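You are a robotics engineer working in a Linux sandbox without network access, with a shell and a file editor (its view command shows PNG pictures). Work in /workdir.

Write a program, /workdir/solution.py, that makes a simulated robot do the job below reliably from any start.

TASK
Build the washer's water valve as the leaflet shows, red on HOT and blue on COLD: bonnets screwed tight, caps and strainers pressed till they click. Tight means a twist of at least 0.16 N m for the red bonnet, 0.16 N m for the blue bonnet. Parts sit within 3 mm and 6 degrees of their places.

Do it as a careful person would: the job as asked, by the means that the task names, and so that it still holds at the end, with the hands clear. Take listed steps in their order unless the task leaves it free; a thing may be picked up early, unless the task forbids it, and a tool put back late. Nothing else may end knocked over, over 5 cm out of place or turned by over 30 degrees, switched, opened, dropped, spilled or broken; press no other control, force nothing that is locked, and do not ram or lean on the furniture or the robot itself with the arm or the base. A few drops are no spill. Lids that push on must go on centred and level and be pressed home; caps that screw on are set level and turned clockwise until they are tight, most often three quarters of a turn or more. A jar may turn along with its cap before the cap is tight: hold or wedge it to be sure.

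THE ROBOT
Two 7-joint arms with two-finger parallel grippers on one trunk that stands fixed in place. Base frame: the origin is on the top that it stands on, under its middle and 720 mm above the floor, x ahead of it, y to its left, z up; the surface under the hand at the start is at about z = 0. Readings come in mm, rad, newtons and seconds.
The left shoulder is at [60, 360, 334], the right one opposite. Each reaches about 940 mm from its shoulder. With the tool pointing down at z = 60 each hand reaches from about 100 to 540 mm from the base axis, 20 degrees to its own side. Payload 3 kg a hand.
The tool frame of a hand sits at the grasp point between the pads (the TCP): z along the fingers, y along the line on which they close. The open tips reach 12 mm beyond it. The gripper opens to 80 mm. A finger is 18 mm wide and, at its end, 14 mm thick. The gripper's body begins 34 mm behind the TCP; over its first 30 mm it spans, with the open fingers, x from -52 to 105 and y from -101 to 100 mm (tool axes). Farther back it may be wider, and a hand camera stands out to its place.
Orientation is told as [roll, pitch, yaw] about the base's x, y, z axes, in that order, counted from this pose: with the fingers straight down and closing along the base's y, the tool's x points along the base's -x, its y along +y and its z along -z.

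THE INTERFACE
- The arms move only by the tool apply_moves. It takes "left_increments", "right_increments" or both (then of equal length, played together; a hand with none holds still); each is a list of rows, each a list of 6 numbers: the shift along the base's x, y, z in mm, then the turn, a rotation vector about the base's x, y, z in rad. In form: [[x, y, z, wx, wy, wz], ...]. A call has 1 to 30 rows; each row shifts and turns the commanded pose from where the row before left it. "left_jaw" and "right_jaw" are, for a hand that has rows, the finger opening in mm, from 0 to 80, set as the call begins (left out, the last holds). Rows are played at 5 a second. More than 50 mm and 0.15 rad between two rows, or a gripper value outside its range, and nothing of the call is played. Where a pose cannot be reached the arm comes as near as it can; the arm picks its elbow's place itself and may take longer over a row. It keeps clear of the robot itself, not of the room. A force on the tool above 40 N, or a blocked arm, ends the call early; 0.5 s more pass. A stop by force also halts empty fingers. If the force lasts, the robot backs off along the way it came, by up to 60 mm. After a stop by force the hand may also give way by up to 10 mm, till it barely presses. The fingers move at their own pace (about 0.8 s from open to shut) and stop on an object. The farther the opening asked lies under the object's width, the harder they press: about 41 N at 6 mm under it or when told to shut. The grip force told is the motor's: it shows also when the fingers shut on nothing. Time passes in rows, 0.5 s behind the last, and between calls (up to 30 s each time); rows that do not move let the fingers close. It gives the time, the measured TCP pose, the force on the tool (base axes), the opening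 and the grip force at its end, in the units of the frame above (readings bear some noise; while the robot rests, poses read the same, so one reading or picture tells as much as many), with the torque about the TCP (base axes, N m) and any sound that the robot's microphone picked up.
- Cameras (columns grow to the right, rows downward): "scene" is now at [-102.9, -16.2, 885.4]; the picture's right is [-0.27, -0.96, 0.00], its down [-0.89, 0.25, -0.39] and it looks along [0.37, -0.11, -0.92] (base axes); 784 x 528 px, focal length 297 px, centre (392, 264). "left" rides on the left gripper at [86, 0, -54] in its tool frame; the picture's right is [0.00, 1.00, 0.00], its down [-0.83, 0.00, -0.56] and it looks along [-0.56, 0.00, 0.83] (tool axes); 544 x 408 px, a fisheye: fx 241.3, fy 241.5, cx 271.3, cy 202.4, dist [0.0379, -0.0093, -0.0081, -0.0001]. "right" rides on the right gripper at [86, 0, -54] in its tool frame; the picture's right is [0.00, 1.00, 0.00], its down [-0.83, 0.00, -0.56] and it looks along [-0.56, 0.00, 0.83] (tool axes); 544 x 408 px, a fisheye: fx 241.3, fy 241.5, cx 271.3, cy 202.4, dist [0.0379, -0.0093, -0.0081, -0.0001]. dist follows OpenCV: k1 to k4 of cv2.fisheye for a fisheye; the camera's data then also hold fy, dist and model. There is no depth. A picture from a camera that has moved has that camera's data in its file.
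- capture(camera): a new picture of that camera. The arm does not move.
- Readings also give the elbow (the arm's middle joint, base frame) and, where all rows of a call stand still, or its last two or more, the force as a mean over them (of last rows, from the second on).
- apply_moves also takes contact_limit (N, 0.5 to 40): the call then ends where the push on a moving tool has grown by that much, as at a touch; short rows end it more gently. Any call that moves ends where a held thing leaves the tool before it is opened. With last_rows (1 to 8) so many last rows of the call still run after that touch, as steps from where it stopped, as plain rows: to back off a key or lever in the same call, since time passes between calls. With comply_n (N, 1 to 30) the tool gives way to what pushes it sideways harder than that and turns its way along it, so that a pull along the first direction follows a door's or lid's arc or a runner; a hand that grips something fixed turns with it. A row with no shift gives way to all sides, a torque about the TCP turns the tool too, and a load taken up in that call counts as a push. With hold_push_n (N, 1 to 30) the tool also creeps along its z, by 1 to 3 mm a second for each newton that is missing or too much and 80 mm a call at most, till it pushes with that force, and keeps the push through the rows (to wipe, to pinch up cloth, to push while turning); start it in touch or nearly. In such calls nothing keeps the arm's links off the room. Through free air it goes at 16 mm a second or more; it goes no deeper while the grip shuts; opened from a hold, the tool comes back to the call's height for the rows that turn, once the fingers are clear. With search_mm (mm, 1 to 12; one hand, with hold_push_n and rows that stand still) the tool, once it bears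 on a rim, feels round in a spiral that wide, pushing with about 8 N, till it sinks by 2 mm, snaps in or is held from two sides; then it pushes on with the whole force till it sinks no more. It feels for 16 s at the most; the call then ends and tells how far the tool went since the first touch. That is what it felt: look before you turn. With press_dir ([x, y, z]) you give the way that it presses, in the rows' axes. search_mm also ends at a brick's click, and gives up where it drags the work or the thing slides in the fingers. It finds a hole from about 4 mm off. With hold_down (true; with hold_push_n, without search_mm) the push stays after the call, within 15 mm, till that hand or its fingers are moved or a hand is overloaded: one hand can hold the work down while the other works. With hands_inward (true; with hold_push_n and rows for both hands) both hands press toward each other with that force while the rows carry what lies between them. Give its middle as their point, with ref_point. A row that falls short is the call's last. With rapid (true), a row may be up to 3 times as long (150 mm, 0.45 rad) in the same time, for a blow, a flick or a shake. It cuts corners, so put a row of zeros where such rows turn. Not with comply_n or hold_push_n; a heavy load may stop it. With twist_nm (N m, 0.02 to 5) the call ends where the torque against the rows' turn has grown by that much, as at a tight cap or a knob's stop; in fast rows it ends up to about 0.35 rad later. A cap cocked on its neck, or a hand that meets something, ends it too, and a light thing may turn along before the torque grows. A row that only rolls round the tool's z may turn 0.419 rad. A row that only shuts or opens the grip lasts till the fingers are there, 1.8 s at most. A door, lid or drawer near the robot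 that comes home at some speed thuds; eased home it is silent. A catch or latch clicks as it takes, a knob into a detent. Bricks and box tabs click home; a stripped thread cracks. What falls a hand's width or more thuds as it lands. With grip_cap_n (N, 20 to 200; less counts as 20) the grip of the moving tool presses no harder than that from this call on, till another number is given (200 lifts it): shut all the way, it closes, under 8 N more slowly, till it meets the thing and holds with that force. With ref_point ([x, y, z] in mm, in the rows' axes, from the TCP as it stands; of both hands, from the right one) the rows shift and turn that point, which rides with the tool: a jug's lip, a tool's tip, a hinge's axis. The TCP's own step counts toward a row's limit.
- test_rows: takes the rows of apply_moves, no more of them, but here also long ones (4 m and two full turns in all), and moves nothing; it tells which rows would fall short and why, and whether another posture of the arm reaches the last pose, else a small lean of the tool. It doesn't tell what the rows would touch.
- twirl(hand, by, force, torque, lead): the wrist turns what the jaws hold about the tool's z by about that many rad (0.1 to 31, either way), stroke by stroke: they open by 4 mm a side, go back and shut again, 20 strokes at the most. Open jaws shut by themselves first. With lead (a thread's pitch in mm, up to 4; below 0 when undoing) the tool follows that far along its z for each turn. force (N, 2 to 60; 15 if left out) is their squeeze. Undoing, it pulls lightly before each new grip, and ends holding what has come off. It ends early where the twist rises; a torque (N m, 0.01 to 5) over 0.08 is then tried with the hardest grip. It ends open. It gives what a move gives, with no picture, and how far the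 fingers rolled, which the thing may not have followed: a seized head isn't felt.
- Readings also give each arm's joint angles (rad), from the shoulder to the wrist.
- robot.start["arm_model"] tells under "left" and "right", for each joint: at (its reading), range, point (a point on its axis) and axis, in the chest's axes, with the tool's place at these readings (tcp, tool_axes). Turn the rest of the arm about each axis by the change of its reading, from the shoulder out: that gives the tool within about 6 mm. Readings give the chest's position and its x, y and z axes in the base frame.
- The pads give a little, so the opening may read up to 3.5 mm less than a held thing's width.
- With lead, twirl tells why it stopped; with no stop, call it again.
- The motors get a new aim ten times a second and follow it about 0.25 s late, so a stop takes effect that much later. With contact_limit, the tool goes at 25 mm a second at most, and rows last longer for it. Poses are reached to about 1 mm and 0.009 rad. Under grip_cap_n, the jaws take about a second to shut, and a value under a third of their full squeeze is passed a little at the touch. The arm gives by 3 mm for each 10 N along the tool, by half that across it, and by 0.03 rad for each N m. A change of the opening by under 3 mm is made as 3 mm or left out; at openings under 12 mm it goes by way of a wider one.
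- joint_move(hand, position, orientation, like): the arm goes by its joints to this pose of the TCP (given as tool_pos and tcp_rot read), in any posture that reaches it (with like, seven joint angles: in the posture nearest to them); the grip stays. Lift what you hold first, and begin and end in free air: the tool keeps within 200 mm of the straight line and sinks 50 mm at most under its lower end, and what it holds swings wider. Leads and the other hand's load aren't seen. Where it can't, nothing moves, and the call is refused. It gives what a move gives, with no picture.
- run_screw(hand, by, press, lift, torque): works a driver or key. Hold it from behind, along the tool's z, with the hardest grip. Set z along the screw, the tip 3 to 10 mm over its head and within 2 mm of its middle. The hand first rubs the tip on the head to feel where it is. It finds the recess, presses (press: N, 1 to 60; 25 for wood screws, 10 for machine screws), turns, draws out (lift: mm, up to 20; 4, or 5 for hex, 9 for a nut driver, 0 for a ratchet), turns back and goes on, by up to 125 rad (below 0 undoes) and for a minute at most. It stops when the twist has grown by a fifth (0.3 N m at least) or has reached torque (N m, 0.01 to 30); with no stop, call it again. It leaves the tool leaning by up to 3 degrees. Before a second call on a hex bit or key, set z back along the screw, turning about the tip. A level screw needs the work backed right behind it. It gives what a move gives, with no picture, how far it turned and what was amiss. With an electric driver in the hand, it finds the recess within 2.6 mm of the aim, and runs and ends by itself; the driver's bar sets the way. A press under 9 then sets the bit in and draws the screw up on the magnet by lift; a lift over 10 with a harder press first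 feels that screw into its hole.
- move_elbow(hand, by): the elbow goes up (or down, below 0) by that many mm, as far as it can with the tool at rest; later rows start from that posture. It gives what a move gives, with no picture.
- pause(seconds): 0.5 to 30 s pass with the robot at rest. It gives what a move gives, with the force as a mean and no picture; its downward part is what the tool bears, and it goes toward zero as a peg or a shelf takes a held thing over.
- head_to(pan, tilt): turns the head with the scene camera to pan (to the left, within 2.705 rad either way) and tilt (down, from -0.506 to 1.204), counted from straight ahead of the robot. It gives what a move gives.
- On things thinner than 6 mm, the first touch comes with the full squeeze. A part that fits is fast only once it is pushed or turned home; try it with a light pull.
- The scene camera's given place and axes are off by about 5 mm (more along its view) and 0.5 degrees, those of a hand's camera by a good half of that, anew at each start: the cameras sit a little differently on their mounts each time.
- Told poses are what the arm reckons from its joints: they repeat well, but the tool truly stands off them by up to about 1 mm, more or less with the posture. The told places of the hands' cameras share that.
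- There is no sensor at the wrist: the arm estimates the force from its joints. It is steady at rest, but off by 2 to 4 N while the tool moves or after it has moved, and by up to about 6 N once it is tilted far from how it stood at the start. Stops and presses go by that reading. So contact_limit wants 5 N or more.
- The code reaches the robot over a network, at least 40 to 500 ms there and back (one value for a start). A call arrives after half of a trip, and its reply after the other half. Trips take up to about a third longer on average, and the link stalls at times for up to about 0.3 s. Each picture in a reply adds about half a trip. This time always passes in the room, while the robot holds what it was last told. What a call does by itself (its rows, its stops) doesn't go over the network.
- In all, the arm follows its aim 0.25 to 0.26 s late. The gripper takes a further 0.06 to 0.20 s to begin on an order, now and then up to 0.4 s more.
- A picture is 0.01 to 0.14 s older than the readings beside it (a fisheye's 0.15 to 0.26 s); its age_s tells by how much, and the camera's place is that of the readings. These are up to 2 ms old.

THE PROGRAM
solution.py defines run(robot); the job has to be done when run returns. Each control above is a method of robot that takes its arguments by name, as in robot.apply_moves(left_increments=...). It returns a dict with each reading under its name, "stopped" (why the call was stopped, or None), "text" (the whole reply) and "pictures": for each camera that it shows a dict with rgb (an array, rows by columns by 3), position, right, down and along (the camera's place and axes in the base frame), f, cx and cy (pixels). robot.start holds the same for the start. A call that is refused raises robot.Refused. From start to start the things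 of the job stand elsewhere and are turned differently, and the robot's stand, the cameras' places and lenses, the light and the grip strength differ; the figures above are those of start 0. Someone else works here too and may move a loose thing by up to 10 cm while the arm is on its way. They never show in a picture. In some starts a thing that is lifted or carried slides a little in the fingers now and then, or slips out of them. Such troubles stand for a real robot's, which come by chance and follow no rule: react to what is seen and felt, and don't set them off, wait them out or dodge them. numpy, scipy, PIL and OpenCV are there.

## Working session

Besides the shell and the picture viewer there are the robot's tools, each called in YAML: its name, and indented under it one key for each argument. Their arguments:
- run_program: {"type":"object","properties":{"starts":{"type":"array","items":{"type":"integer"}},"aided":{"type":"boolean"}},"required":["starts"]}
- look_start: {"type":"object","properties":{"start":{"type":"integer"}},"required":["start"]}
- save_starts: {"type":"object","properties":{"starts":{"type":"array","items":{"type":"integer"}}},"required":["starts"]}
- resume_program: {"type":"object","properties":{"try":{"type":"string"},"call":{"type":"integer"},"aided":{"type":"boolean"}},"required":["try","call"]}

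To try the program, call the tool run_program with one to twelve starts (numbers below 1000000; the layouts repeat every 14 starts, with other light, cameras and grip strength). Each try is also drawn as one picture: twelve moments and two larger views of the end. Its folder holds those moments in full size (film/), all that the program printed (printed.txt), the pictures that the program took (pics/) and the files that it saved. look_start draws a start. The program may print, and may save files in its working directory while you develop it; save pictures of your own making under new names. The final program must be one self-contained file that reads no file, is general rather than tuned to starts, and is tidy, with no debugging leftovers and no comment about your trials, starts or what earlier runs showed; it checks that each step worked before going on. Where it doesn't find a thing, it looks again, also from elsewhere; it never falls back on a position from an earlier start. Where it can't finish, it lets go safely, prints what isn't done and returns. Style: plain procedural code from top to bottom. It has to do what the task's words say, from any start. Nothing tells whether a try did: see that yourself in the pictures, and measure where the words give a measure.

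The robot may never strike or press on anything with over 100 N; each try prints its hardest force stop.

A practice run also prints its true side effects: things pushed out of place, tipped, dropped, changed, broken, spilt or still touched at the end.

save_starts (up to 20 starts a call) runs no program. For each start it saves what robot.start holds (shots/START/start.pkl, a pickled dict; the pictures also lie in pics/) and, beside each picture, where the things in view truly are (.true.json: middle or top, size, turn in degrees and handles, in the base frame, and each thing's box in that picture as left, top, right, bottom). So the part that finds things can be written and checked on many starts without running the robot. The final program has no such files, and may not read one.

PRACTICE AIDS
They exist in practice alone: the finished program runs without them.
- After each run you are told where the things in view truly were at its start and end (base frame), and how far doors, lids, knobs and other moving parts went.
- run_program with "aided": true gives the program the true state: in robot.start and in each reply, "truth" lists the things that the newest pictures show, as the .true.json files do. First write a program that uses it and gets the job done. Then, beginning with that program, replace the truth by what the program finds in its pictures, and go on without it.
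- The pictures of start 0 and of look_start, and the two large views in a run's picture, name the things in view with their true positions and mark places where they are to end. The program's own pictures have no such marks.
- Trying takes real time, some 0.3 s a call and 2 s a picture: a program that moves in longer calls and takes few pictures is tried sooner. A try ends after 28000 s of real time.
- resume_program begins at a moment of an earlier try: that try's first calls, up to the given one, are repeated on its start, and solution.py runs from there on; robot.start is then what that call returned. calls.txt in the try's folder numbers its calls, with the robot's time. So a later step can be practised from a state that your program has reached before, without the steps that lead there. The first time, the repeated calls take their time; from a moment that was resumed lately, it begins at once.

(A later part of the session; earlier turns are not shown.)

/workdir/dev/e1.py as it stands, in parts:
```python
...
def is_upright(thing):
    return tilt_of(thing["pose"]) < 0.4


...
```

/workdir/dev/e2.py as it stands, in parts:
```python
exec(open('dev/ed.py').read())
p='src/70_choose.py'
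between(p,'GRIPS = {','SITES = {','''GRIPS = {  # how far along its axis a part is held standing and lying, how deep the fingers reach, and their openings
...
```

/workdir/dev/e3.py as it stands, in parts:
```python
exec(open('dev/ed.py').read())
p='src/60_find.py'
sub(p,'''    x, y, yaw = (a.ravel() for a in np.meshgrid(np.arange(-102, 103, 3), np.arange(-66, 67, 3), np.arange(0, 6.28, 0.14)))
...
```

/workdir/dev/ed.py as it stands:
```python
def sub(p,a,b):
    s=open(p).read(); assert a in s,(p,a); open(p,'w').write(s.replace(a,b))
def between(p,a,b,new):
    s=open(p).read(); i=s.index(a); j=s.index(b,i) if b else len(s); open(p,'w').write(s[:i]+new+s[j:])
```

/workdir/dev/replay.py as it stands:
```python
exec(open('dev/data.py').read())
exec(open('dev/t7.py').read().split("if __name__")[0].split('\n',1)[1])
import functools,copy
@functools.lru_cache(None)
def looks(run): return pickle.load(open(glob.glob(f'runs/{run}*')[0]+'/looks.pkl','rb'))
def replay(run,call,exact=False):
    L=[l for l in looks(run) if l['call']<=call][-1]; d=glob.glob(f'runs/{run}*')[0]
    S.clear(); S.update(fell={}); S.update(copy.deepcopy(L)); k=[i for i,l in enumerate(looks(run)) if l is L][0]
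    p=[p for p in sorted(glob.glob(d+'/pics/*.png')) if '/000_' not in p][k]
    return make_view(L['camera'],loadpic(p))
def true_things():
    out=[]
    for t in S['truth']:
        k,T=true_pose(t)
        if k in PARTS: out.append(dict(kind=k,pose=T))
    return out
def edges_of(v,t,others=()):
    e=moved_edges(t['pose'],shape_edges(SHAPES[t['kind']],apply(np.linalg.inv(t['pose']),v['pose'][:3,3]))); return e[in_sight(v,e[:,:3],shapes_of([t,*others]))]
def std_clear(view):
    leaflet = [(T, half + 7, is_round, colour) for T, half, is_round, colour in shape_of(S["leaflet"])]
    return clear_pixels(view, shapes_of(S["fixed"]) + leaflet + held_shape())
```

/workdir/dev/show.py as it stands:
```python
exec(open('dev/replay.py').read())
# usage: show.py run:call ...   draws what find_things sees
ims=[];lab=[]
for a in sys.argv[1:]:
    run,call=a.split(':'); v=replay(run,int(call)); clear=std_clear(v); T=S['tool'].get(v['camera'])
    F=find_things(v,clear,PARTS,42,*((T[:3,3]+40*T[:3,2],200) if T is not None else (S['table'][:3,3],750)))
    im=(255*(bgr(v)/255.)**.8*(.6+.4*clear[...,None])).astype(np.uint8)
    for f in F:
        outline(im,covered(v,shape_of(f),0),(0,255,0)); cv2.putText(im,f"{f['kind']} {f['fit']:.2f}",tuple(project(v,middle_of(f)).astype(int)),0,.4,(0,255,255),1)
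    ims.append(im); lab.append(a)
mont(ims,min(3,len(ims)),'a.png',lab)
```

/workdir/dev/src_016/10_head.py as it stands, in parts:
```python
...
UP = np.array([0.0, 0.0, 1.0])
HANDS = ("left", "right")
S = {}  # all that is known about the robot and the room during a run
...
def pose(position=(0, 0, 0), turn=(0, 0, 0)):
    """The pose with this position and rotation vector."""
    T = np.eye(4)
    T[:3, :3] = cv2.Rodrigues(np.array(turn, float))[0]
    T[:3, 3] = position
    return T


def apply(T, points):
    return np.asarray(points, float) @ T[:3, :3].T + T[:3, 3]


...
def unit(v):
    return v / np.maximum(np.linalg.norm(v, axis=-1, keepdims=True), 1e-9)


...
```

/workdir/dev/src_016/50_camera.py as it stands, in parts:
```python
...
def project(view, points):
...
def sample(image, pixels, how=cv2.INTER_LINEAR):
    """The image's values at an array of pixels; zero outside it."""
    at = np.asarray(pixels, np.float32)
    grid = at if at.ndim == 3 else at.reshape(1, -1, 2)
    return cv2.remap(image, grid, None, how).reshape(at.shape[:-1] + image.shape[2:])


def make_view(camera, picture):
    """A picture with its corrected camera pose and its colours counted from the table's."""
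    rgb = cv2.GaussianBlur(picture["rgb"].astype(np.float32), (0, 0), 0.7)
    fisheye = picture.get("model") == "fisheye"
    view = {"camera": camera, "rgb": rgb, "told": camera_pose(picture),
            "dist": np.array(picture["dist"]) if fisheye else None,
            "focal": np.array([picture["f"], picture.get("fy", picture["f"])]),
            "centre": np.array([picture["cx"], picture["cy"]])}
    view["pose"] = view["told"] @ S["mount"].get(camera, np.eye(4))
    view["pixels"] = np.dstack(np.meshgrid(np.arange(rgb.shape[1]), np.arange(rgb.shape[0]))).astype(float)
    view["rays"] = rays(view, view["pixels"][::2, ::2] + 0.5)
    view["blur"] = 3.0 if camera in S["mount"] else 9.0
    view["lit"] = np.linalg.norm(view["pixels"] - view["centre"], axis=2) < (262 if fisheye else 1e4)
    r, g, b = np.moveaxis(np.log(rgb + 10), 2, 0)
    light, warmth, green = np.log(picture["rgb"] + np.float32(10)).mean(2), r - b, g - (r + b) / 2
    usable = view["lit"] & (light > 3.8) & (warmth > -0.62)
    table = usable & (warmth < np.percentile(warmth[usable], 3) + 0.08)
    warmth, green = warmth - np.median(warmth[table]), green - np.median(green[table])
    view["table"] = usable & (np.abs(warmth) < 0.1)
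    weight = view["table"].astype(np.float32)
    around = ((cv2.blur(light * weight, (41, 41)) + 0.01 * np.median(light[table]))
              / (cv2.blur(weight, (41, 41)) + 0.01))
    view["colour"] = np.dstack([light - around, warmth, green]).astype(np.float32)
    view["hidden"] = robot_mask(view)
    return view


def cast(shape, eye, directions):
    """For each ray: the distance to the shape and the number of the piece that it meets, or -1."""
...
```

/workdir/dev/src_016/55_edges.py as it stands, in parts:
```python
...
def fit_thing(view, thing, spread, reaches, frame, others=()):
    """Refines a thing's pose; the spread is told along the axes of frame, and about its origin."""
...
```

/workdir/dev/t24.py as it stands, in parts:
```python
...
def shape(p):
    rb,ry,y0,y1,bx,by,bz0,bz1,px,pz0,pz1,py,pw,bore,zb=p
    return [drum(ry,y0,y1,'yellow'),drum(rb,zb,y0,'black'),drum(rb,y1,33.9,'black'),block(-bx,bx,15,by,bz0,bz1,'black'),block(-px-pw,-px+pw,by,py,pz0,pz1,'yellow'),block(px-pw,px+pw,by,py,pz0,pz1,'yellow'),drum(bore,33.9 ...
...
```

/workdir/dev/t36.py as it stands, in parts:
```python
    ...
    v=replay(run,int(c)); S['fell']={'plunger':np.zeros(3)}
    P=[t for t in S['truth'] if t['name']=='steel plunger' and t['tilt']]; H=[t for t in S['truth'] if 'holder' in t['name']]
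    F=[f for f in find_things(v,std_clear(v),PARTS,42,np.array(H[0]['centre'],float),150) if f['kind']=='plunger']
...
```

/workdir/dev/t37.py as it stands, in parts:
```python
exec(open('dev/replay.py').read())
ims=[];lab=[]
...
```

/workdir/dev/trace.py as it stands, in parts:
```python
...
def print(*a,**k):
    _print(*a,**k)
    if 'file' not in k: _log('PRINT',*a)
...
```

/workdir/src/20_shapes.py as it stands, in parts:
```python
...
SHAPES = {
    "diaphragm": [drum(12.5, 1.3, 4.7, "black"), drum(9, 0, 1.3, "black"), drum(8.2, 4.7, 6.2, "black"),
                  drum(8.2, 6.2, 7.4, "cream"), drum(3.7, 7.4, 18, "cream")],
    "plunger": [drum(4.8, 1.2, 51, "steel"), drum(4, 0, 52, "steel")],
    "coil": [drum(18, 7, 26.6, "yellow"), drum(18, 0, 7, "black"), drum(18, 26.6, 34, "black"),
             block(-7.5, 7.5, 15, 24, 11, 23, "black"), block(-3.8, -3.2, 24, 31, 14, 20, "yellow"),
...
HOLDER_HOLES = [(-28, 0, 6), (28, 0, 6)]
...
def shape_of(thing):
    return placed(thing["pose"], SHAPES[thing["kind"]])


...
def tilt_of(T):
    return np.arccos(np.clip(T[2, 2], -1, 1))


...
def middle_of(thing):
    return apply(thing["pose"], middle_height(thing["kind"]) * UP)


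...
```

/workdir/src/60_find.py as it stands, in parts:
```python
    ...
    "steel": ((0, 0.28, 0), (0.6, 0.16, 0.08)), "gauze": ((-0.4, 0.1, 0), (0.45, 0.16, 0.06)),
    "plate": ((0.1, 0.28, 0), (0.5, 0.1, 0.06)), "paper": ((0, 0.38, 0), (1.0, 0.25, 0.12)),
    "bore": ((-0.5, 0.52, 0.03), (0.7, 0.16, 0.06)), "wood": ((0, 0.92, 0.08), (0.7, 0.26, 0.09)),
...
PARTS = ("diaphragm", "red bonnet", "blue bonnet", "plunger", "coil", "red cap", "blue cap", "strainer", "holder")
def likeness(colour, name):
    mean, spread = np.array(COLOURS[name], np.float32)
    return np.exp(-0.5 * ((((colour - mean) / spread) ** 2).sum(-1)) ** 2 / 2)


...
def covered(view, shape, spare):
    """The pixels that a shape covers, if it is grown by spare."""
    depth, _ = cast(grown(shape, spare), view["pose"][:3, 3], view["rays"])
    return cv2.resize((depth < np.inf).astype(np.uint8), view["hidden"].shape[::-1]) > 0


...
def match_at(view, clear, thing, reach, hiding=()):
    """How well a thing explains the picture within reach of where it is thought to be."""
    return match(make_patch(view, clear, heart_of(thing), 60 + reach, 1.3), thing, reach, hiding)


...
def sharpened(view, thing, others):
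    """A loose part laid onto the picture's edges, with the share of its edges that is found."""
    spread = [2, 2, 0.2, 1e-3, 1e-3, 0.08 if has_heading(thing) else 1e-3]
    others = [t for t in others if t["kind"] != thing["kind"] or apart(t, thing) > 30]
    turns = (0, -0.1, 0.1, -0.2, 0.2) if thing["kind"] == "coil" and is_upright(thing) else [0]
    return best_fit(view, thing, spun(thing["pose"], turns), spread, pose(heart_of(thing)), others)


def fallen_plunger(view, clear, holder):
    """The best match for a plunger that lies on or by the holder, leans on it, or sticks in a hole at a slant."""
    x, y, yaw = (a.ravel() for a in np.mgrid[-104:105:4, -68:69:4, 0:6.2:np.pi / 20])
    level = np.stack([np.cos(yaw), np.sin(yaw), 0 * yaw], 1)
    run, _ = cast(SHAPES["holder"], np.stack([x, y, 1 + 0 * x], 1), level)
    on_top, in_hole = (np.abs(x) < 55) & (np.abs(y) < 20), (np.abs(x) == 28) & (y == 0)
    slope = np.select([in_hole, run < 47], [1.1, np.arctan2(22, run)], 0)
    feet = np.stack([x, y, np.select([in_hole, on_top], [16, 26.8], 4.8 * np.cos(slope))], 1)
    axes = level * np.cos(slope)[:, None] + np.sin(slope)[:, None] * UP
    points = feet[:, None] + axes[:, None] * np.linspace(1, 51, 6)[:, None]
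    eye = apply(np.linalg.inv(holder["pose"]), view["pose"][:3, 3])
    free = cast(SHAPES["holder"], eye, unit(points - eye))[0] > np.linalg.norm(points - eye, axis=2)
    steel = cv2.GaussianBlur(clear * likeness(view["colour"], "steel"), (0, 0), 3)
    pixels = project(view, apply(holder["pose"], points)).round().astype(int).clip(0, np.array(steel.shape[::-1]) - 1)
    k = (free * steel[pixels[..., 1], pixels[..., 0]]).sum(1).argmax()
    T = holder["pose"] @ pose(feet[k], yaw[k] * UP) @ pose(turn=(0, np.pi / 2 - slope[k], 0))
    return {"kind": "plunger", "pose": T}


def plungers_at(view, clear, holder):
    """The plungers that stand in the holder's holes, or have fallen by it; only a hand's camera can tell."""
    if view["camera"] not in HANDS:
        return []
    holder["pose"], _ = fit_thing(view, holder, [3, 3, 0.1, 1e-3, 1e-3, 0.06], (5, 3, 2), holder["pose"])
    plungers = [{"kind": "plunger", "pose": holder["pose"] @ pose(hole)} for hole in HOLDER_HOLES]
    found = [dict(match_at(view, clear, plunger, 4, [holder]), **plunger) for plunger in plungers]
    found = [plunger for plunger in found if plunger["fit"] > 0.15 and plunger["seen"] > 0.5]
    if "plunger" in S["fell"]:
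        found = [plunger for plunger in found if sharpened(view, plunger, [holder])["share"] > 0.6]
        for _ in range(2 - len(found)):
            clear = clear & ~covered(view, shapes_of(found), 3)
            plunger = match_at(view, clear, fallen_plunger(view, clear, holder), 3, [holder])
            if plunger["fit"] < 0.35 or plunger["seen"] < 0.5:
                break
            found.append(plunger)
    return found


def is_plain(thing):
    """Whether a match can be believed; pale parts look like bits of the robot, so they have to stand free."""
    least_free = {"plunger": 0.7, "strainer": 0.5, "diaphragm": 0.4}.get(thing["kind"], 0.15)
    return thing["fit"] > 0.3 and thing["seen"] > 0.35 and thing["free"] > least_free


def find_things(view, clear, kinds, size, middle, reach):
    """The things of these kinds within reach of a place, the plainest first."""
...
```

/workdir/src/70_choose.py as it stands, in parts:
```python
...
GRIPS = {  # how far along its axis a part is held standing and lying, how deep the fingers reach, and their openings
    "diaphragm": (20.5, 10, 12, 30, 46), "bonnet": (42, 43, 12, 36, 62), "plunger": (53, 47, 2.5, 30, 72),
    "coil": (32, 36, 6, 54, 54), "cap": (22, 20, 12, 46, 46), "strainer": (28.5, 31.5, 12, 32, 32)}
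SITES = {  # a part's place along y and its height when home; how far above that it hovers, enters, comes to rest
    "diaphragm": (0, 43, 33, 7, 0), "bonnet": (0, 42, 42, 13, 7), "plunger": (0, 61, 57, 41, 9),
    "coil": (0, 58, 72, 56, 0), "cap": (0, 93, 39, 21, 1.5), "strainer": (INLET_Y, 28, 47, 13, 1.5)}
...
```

View /workdir/a.png

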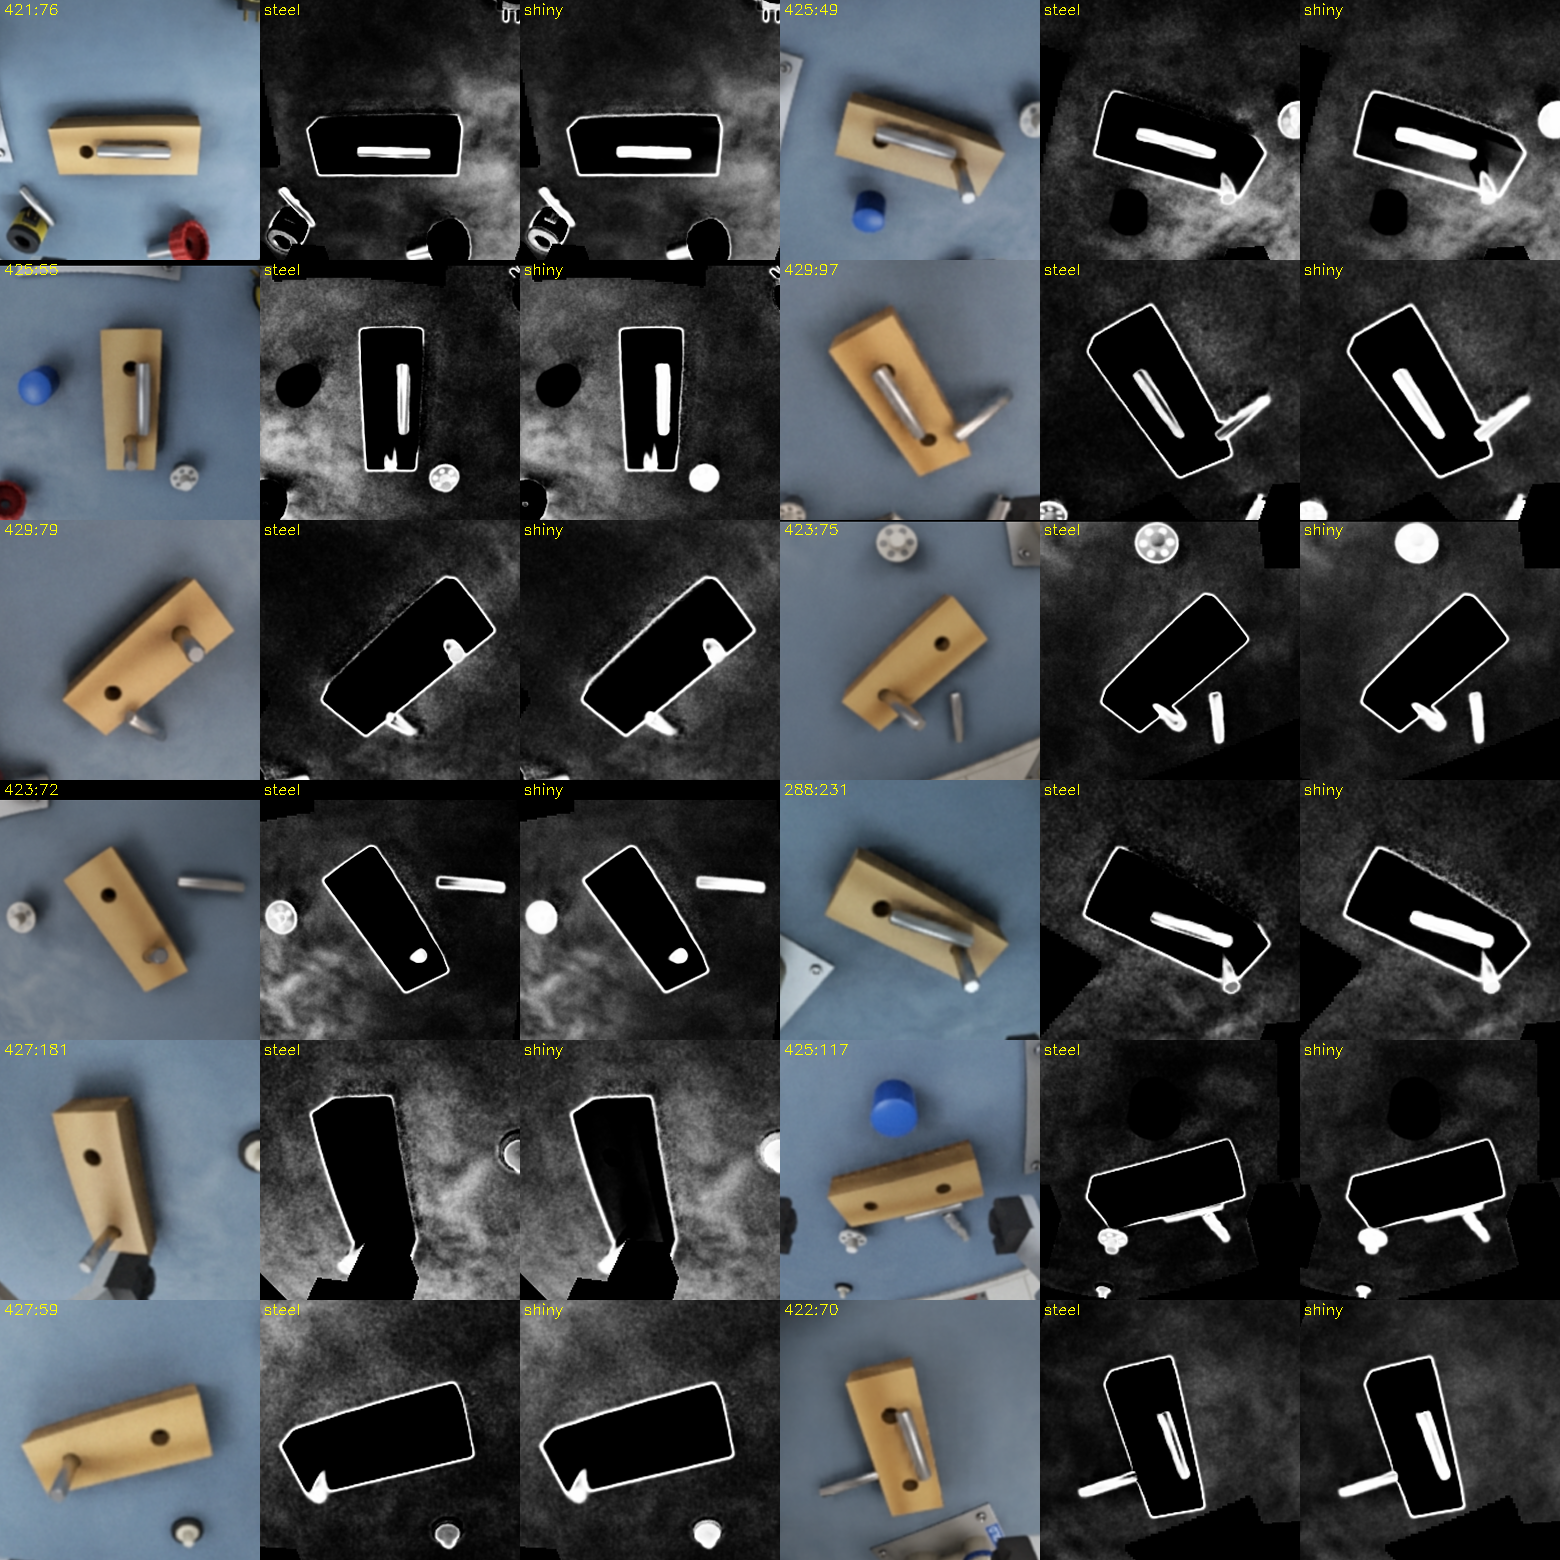

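```bash
cd /workdir; cat > dev/e7.py <<'EOF'
exec(open('dev/ed.py').read())
between('src/60_find.py','def fallen_plunger','def is_plain','''def fallen_plunger(view, clear, holder):
    """The plunger that lies on the holder, by it, or leans on it, or None; it shows as a bright bar."""
    shine = clear * likeness(view["colour"], "shine") * (1 - likeness(view["colour"], "table"))
    shine = cv2.GaussianBlur(cv2.morphologyEx(shine, cv2.MORPH_OPEN, np.ones((4, 4))), (0, 0), 2.5)
    eye, best = apply(np.linalg.inv(holder["pose"]), view["pose"][:3, 3]), np.zeros(3)
    for steps in (np.mgrid[-104:105:4, -68:69:4, 0:6.2:0.157], np.mgrid[-4:5, -4:5, -0.12:0.13:0.03]):
        x, y, yaw = steps.reshape(3, -1) + best[:, None]
        level = np.stack([np.cos(yaw), np.sin(yaw), 0 * yaw], 1)
        run, _ = cast(SHAPES["holder"], np.stack([x, y, 1 + 0 * x], 1), level)
        slope = np.where(run < 47, np.arctan2(22, run), 0)
        on_top = (np.abs(x + 26 * level[:, 0]) < 55) & (np.abs(y + 26 * level[:, 1]) < 20) & (run > 47)
        feet = np.stack([x, y, np.where(on_top, 26.8, 4.8 * np.cos(slope))], 1)
        axes = level * np.cos(slope)[:, None] + np.sin(slope)[:, None] * UP
        points = feet[:, None] + axes[:, None] * np.linspace(1, 51, 7)[:, None]
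        across = np.cross(unit(points - eye), axes[:, None])
        free = cast(SHAPES["holder"], eye, unit(points - eye))[0] > np.linalg.norm(points - eye, axis=2)
        core, left, right = (nearest(shine, project(view, apply(holder["pose"], points + side * unit(across))))
                             for side in (0, -9, 9))
        score = (free * (core - np.maximum(left, right)) * np.linalg.norm(across, axis=2)).mean(1) - 0.1 * slope
        k = score.argmax()
        best = np.array([x[k], y[k], yaw[k]])
    T = holder["pose"] @ pose(feet[k], yaw[k] * UP) @ pose(turn=(0, np.pi / 2 - slope[k], 0))
    S["dbg"] = score[k]
    return {"kind": "plunger", "pose": T} if score[k] > 0.3 else None


def plungers_at(view, clear, holder):
    """The plungers that stand in the holder's holes, or have fallen by it; only a hand's camera can tell."""
    if view["camera"] not in HANDS:
        return []
    holder["pose"], _ = fit_thing(view, holder, [3, 3, 0.1, 1e-3, 1e-3, 0.06], (5, 3, 2), holder["pose"])
    fallen = fallen_plunger(view, clear, holder) if "plunger" in S["fell"] else None
    plungers = [{"kind": "plunger", "pose": holder["pose"] @ pose(hole)} for hole in HOLDER_HOLES]
    found = []
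    for plunger in [fallen] + plungers if fallen else plungers:
        seen = match_at(view, clear, plunger, 4, [holder])
        if seen["fit"] > 0.15 and seen["seen"] > 0.5:
            found.append(dict(seen, **plunger))
            clear = clear & ~covered(view, shape_of(plunger), 2)
    return found


''')
sub('src/60_find.py','''    "plate": ((0.1''','''    "shine": ((0.1, 0.34, 0), (1.1, 0.2, 0.1)),
    "plate": ((0.1''')
sub('src/50_camera.py','''def make_view(''','''def nearest(image, pixels):
    at = pixels.round().astype(int).clip(0, np.array(image.shape[::-1]) - 1)
    return image[at[..., 1], at[..., 0]]


def make_view(''')
EOF
python dev/e7.py
cat > dev/t35.py <<'EOF'
exec(open('dev/replay.py').read())
# plunger detection on all looks near a holder
import time
for run in (sorted(os.path.basename(d) for d in glob.glob('runs/017*'))+['016_start288'])[int(sys.argv[1])::2]:
  for L in looks(run):
    if L['camera']=='scene' or 'lost' in L or not L['mount'].get('scene') is not None: continue
    H=[t for t in L['truth'] if 'holder' in t['name']]; P=[t for t in L['truth'] if t['name']=='steel plunger']
    if not H or L['held'] or np.linalg.norm((L['tool'][L['camera']][:3,3]-H[0]['centre'])[:2])>110: continue
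    if run[2]=='6' and not 225<L['call']<330: continue
    v=replay(run,L['call']); S['fell']={'plunger':np.zeros(3)}; t0=time.time(); S['dbg']=-1
    F=[f for f in find_things(v,std_clear(v),PARTS,42,np.array(H[0]['centre'],float),100) if f['kind']=='plunger']
    out=[]
    for f in F:
        g=sharpened(v,f,S['fixed']+[t for t in S['loose'] if t['kind']=='holder']); o=''
        for h in ([g] if is_upright(g) else [f,g]):
          t=min(P,key=lambda t:np.linalg.norm(middle_of(h)-t['centre'])); d=middle_of(h)-t['centre']; ax=h['pose'][:3,2]
          dy=(np.degrees(np.arctan2(ax[1],ax[0]))-t['yaw'])%180-90 if t['tilt'] else 0
          o+=f" d{np.linalg.norm(d):.0f} y{dy:.0f}"
        out.append(f"[t{np.degrees(tilt_of(g['pose'])):.0f}/{t['tilt']} z{t['centre'][2]:.0f}{o} f{f['fit']:.2f}]" if t['tilt'] or np.linalg.norm(d)>3 else 'up')
    miss=[(t['centre'][2],t['tilt']) for t in P if not any(np.linalg.norm(middle_of(f)-t['centre'])<20 for f in F) and np.linalg.norm(np.array(t['centre'])-H[0]['centre'])<100]
    print(run[-3:],L['call'],f"s{S['dbg']:.2f}",*out,'MISS'*bool(miss),*miss)
EOF
export OMP_NUM_THREADS=1 OPENBLAS_NUM_THREADS=1; python dev/t35.py 0 > /tmp/o0 2>&1 & python dev/t35.py 1 > /tmp/o1 2>&1; wait; cat /tmp/o0 /tmp/o1
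```

```text
420 36 s0.45 up up 
420 39 s0.28 up up 
420 51 s0.54 [t90/90 z5 d3 y0 d4 y1 f0.60] up 
420 54 s0.63 [t90/90 z5 d2 y1 d3 y-1 f0.62] up 
420 57 s0.66 [t90/90 z5 d2 y-1 d3 y-2 f0.67] up 
420 68 s0.68 [t90/90 z5 d3 y-1 d3 y-1 f0.70] up 
420 71 s0.59 [t90/90 z5 d4 y0 d5 y2 f0.60] up 
422 37 s0.24 up up 
422 40 s0.26 up up 
422 52 s0.73 [t90/90 z5 d0 y2 d1 y4 f0.51] up 
422 55 s0.75 [t90/90 z5 d4 y-0 d4 y-2 f0.52] up 
422 58 s0.65 [t90/90 z5 d6 y-0 d5 y-2 f0.63] up 
422 70 s0.64 [t90/90 z5 d4 y-2 d4 y-3 f0.56] MISS (27.0, 90)
422 73 s0.78 [t90/90 z27 d5 y1 d3 y2 f0.74] [t90/90 z5 d2 y-1 d4 y-4 f0.49] 
425 34 s0.27 up up 
425 37 s0.37 up up 
425 49 s0.74 [t90/90 z27 d3 y2 d2 y-1 f0.78] up 
425 52 s0.70 [t90/90 z27 d3 y0 d4 y3 f0.50] up 
425 55 s0.85 [t90/90 z27 d2 y1 d2 y-0 f0.71] up 
425 67 s0.82 [t90/90 z5 d2 y-1 d3 y-1 f0.68] [t90/90 z5 d1 y1 d1 y-0 f0.69] 
425 70 s0.66 [t90/90 z5 d1 y2 d3 y0 f0.59] [t90/90 z5 d3 y1 d1 y-1 f0.84] 
425 117 s0.52 [t90/90 z5 d4 y-3 d6 y-2 f0.53] [t0/90 z5 d56 y35 f0.18] MISS (5.0, 90)
425 129 s0.50 [t90/90 z5 d4 y-3 d2 y-3 f0.49] MISS (5.0, 90)
425 132 s0.58 [t90/90 z5 d3 y2 d4 y4 f0.73] MISS (5.0, 90)
425 139 s0.81 [t90/90 z5 d1 y0 d1 y-5 f0.67] [t90/90 z5 d1 y1 d2 y2 f0.66] 
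425 151 s0.87 [t90/90 z5 d1 y1 d0 y1 f0.52] MISS (5.0, 90)
425 154 s0.62 [t90/90 z5 d2 y-1 d3 y-1 f0.62] [t90/90 z5 d1 y1 d3 y4 f0.73] 
427 41 s0.50 up up 
427 44 s0.26 up up 
427 56 s0.20 up 
427 59 s0.28 up 
427 62 s0.33 up 
427 181 s0.34 [t90/9 z32 d85 y66 d84 y66 f0.75] MISS (32.0, 9)
427 193 s0.36 [t90/9 z32 d165 y-37 d164 y-38 f0.41] [t0/9 z32 d1 y-87 f0.44] 
427 198 s0.31 [t90/9 z32 d72 y32 d73 y33 f0.64] MISS (32.0, 9)
430 41 s0.23 up up 
430 44 s0.26 up up 
430 56 s0.79 [t90/90 z5 d4 y-2 d5 y-1 f0.74] up 
430 59 s0.85 [t90/90 z5 d1 y-1 d0 y-1 f0.66] up 
430 62 s0.80 [t90/90 z5 d1 y0 d1 y-2 f0.70] up 
430 74 s0.80 [t90/90 z5 d1 y0 d1 y2 f0.66] [t90/90 z5 d0 y-2 d1 y0 f0.49] 
430 77 s0.85 [t90/90 z5 d4 y-1 d2 y-1 f0.68] [t90/90 z5 d2 y-2 d1 y-1 f0.55] 
430 117 s0.78 [t90/90 z5 d2 y2 d4 y3 f0.59] [t90/90 z5 d4 y-1 d4 y-2 f0.58] 
430 129 s0.79 [t90/90 z5 d3 y-2 d1 y-6 f0.63] [t90/90 z5 d5 y-1 d9 y-2 f0.51] 
288 231 s0.81 [t90/90 z27 d4 y3 d2 y0 f0.68] up 
288 237 s0.80 [t90/90 z27 d6 y1 d7 y1 f0.70] up 
288 256 s0.86 [t90/90 z27 d3 y1 d1 y1 f0.68] 
288 267 s0.69 [t90/90 z27 d5 y-1 d4 y-1 f0.57] 
288 276 s0.67 [t90/90 z27 d5 y-1 d5 y1 f0.51] 
288 282 s0.67 [t90/90 z27 d4 y-0 d5 y-0 f0.40] 
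288 291 s0.67 [t90/90 z27 d5 y-1 d6 y0 f0.39] 
288 297 s0.81 [t90/90 z27 d3 y1 d4 y-2 f0.45] 
288 300 s0.78 [t90/90 z27 d3 y-1 d4 y-2 f0.39] 
288 312 s0.83 [t90/90 z27 d4 y-1 d2 y-1 f0.72] 
288 315 s0.85 [t90/90 z27 d4 y-1 d1 y1 f0.68] 
288 327 s0.85 [t90/90 z27 d3 y1 d2 y0 f0.70] 
421 43 s0.22 up up 
421 46 s0.26 up up 
421 58 s0.47 [t90/90 z5 d1 y-0 d1 y-5 f0.54] up 
421 61 s0.61 [t90/90 z5 d6 y1 d4 y-5 f0.60] up 
421 64 s0.63 [t90/90 z5 d4 y0 d5 y-5 f0.59] up 
421 76 s0.88 [t90/90 z27 d1 y2 d1 y1 f0.65] 
421 79 s0.82 [t90/90 z27 d2 y-0 d2 y0 f0.65] 
423 39 s0.26 up up 
423 42 s0.28 up up 
423 54 s0.88 [t90/90 z5 d2 y-0 d1 y4 f0.68] up 
423 57 s0.80 [t90/90 z5 d3 y1 d3 y-0 f0.72] up 
423 60 s0.83 [t90/90 z5 d3 y-1 d2 y3 f0.68] [t0/0 z32 d3 y0 f0.34] 
423 72 s0.84 [t90/90 z5 d3 y1 d2 y3 f0.69] MISS (39.0, 27)
423 75 s0.69 [t90/90 z5 d5 y1 d5 y2 f0.88] MISS (39.0, 27)
423 130 s0.63 MISS (5.0, 90) (39.0, 27)
423 142 s0.32 [t90/27 z39 d125 y-59 d122 y-60 f0.26] MISS (5.0, 90) (39.0, 27)
423 145 s0.71 [t90/90 z5 d7 y-0 d5 y-4 f0.73] MISS (39.0, 27)
426 47 s0.19 up up 
426 50 s0.24 up up 
426 62 s0.21 up up 
426 65 s0.26 up up 
429 61 s0.34 up up 
429 64 s0.34 up up 
429 76 s0.36 [t90/120 z16 d15 y-37 d14 y-40 f0.39] up 
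429 79 s0.37 [t90/120 z16 d16 y-11 d17 y-7 f0.65] up 
429 82 s0.40 [t90/120 z16 d18 y10 d19 y10 f0.20] up 
429 94 s0.80 [t90/90 z27 d2 y3 d2 y1 f0.61] MISS (16.0, 120)
429 97 s0.74 [t90/90 z27 d2 y3 d1 y1 f0.49] MISS (16.0, 120)
```

```bash
cd /workdir; cat > dev/e7.py <<'EOF'
exec(open('dev/ed.py').read())
between('src/60_find.py','def fallen_plunger','def plungers_at','''def fallen_plunger(view, clear, holder):
    """The plunger that lies on the holder or by it, or None; it shows as a bright bar with dark flanks."""
    shine = clear * likeness(view["colour"], "shine") * (1 - likeness(view["colour"], "table"))
    shine = cv2.GaussianBlur(cv2.morphologyEx(shine, cv2.MORPH_OPEN, np.ones((4, 4))), (0, 0), 2.5)
    eye, best = apply(np.linalg.inv(holder["pose"]), view["pose"][:3, 3]), np.zeros(3)
    for steps in (np.mgrid[-92:93:4, -56:57:4, 0:3.1:0.157], np.mgrid[-4:5, -4:5, -0.12:0.13:0.03]):
        x, y, yaw = steps.reshape(3, -1) + best[:, None]
        middles = np.stack([x, y, np.where((np.abs(x) < 55) & (np.abs(y) < 20), 26.8, 4.8)], 1)
        axes = np.stack([np.cos(yaw), np.sin(yaw), 0 * yaw], 1)[:, None]
        points = middles[:, None] + axes * np.linspace(-25, 25, 7)[:, None]
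        free = cast(SHAPES["holder"], eye, unit(points - eye))[0] > np.linalg.norm(points - eye, axis=2)
        core, left, right = (sample(shine, project(view, apply(holder["pose"], points + side * np.cross(axes, UP))))
                             for side in (0, -9, 9))
        score = (free * (core - np.maximum(left, right))).mean(1)
        k = score.argmax()
        best = np.array([x[k], y[k], yaw[k]])
    T = holder["pose"] @ pose(middles[k], yaw[k] * UP) @ pose((-26, 0, 0), (0, np.pi / 2, 0))
    S["dbg"] = score[k]
    return {"kind": "plunger", "pose": T} if score[k] > 0.45 else None


''')
between('src/50_camera.py','def nearest(','def make_view(','')
sub('src/70_choose.py','"plunger": (53, 47, 2.5, 30, 72)','"plunger": (53, 45, 2.5, 30, 72)')
sub('src/70_choose.py','"plunger": (0, 61, 57, 41, 9)','"plunger": (0, 61, 57, 41, 15)')
EOF
python dev/e7.py
export OMP_NUM_THREADS=1 OPENBLAS_NUM_THREADS=1; python dev/t35.py 0 > /tmp/o0 2>&1 & python dev/t35.py 1 > /tmp/o1 2>&1; wait; cat /tmp/o0 /tmp/o1 | cut -c1-120
```

```text
420 36 s0.27 up up 
420 39 s0.32 up up 
420 51 s0.49 [t90/90 z5 d18 y-2 d21 y1 f0.21] up 
420 54 s0.46 [t90/90 z5 d19 y-5 d22 y-7 f0.17] up 
420 57 s0.34 up [t90/90 z5 d0 y-0 d3 y-2 f0.65] 
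420 68 s0.34 up [t90/90 z5 d0 y-4 d1 y-4 f0.69] 
420 71 s0.52 [t90/90 z5 d17 y-2 d20 y-1 f0.19] up 
422 37 s0.26 up up 
422 40 s0.30 up up 
422 52 s0.75 [t90/90 z5 d1 y0 d1 y2 f0.53] up 
422 55 s0.76 [t90/90 z5 d3 y-0 d3 y-2 f0.55] up 
422 58 s0.65 [t90/90 z5 d6 y-0 d4 y-1 f0.62] up 
422 70 s0.82 [t90/90 z27 d4 y1 d4 y6 f0.59] [t90/90 z5 d1 y-1 d2 y-8 f0.59] 
422 73 s0.75 [t90/90 z27 d3 y1 d2 y-4 f0.72] [t90/90 z5 d2 y-1 d4 y-4 f0.49] 
425 34 s0.30 up up 
425 37 s0.29 up up 
425 49 s0.73 [t90/90 z27 d3 y0 d2 y-2 f0.80] up 
425 52 s0.84 [t90/90 z27 d4 y0 d4 y0 f0.51] up 
425 55 s0.89 [t90/90 z27 d2 y1 d1 y2 f0.73] up 
425 67 s0.76 [t90/90 z5 d1 y1 d2 y-1 f0.69] [t90/90 z5 d1 y-2 d1 y-5 f0.66] 
425 70 s0.62 [t90/90 z5 d2 y-1 d3 y-0 f0.65] [t0/90 z5 d24 y-84 f0.64] MISS (5.0, 90)
425 117 s0.44 [t0/90 z5 d56 y35 f0.27] MISS (5.0, 90) (5.0, 90)
425 129 s0.42 [t0/90 z5 d57 y-52 f0.23] MISS (5.0, 90) (5.0, 90)
425 132 s0.45 MISS (5.0, 90) (5.0, 90)
425 139 s0.81 [t90/90 z5 d1 y0 d1 y-0 f0.68] [t90/90 z5 d1 y1 d2 y2 f0.66] 
425 151 s0.61 [t90/90 z5 d1 y6 d1 y5 f0.44] [t90/90 z5 d0 y1 d0 y-1 f0.53] 
425 154 s0.67 [t90/90 z5 d2 y1 d3 y-1 f0.63] [t90/90 z5 d1 y1 d3 y4 f0.73] 
427 41 s0.23 up up 
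427 44 s0.31 up up 
427 56 s0.28 up 
427 59 s0.35 up 
427 62 s0.31 up 
427 181 s0.63 [t90/9 z32 d84 y66 d84 y65 f0.74] MISS (32.0, 9)
427 193 s0.60 [t90/9 z32 d31 y57 d27 y62 f0.63] MISS (32.0, 9)
427 198 s0.52 [t90/9 z32 d64 y34 d64 y33 f0.83] MISS (32.0, 9)
430 41 s0.24 up up 
430 44 s0.35 up up 
430 56 s0.79 [t90/90 z5 d3 y-1 d4 y-2 f0.69] up 
430 59 s0.85 [t90/90 z5 d1 y-1 d1 y-1 f0.64] up 
430 62 s0.84 [t90/90 z5 d1 y0 d1 y-2 f0.70] up 
430 74 s0.84 [t90/90 z5 d1 y0 d1 y2 f0.68] [t90/90 z5 d0 y-2 d1 y0 f0.49] 
430 77 s0.76 [t90/90 z5 d7 y-1 d7 y-1 f0.68] [t90/90 z5 d2 y-2 d1 y-1 f0.55] 
430 117 s0.38 [t90/90 z5 d2 y1 d4 y3 f0.58] [t90/90 z5 d4 y-1 d4 y-2 f0.58] 
430 129 s0.30 [t90/90 z5 d2 y1 d1 y-4 f0.61] [t90/90 z5 d5 y-1 d9 y-2 f0.51] 
288 231 s0.83 [t90/90 z27 d4 y1 d2 y-1 f0.69] up 
288 237 s0.80 [t90/90 z27 d5 y1 d7 y1 f0.71] up 
288 256 s0.85 [t90/90 z27 d3 y-1 d1 y1 f0.68] 
288 267 s0.84 [t90/90 z27 d3 y1 d5 y1 f0.57] 
288 276 s0.83 [t90/90 z27 d4 y1 d5 y0 f0.51] 
288 282 s0.80 [t90/90 z27 d4 y-0 d5 y-0 f0.41] 
288 291 s0.80 [t90/90 z27 d5 y-1 d6 y1 f0.39] 
288 297 s0.80 [t90/90 z27 d3 y1 d4 y-2 f0.45] 
288 300 s0.76 [t90/90 z27 d3 y1 d4 y-2 f0.40] 
288 312 s0.85 [t90/90 z27 d4 y1 d2 y0 f0.71] 
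288 315 s0.85 [t90/90 z27 d2 y1 d1 y1 f0.68] 
288 327 s0.85 [t90/90 z27 d4 y1 d2 y0 f0.70] 
421 43 s0.25 up up 
421 46 s0.31 up up 
421 58 s0.31 up 
421 61 s0.20 up 
421 64 s0.29 up 
421 76 s0.86 [t90/90 z27 d1 y2 d1 y1 f0.66] 
421 79 s0.87 [t90/90 z27 d2 y2 d2 y0 f0.65] 
423 39 s0.31 up up 
423 42 s0.32 up up 
423 54 s0.76 [t90/90 z5 d8 y-0 d8 y4 f0.54] up 
423 57 s0.68 [t90/90 z5 d9 y1 d9 y3 f0.53] up 
423 60 s0.69 [t90/90 z5 d9 y1 d9 y3 f0.47] [t0/0 z32 d3 y0 f0.34] 
423 72 s0.69 [t90/90 z5 d8 y3 d8 y4 f0.45] MISS (39.0, 27)
423 75 s0.66 [t90/90 z5 d9 y1 d10 y1 f0.59] MISS (39.0, 27)
423 130 s0.37 MISS (5.0, 90) (39.0, 27)
423 142 s0.18 MISS (5.0, 90) (39.0, 27)
423 145 s0.68 [t90/90 z5 d8 y2 d8 y1 f0.48] MISS (39.0, 27)
426 47 s0.20 up up 
426 50 s0.25 up up 
426 62 s0.24 up up 
426 65 s0.29 up up 
429 61 s0.25 up up 
429 64 s0.30 up up 
429 76 s0.37 up MISS (16.0, 120)
429 79 s0.39 up MISS (16.0, 120)
429 82 s0.34 up MISS (16.0, 120)
429 94 s0.86 [t90/90 z27 d3 y1 d2 y3 f0.62] MISS (16.0, 120)
429 97 s0.84 [t90/90 z27 d2 y1 d1 y-2 f0.50] MISS (16.0, 120)
```

```bash
cd /workdir; cat > dev/e7.py <<'EOF'
exec(open('dev/ed.py').read())
sub('src/60_find.py','np.mgrid[-92:93:4, -56:57:4, 0:3.1:0.157]','np.mgrid[-160:161:4, -128:129:4, 0:3.1:0.157]')
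between('src/60_find.py','        core, left, right = (sample','        score = (free','''        pixels = project(view, apply(holder["pose"], [points + side * np.cross(axes, UP) for side in (0, -9, 9)]))
        columns, rows = np.moveaxis(pixels.round().astype(int).clip(0, np.array(shine.shape[::-1]) - 1), -1, 0)
        core, left, right = shine[rows, columns]
''')
EOF
python dev/e7.py; python dev/show.py 017_start427:181 017_start427:193 017_start427:198 2>&1 | tail -3; sed -i 's/v=replay(run,int(call));/v=replay(run,int(call)); S["fell"]={"plunger":np.zeros(3)};/' dev/show.py;  python dev/show.py 017_start427:181 017_start427:193 017_start427:198 017_start421:61 017_start425:117 017_start423:130
```

```text
(no output)
```

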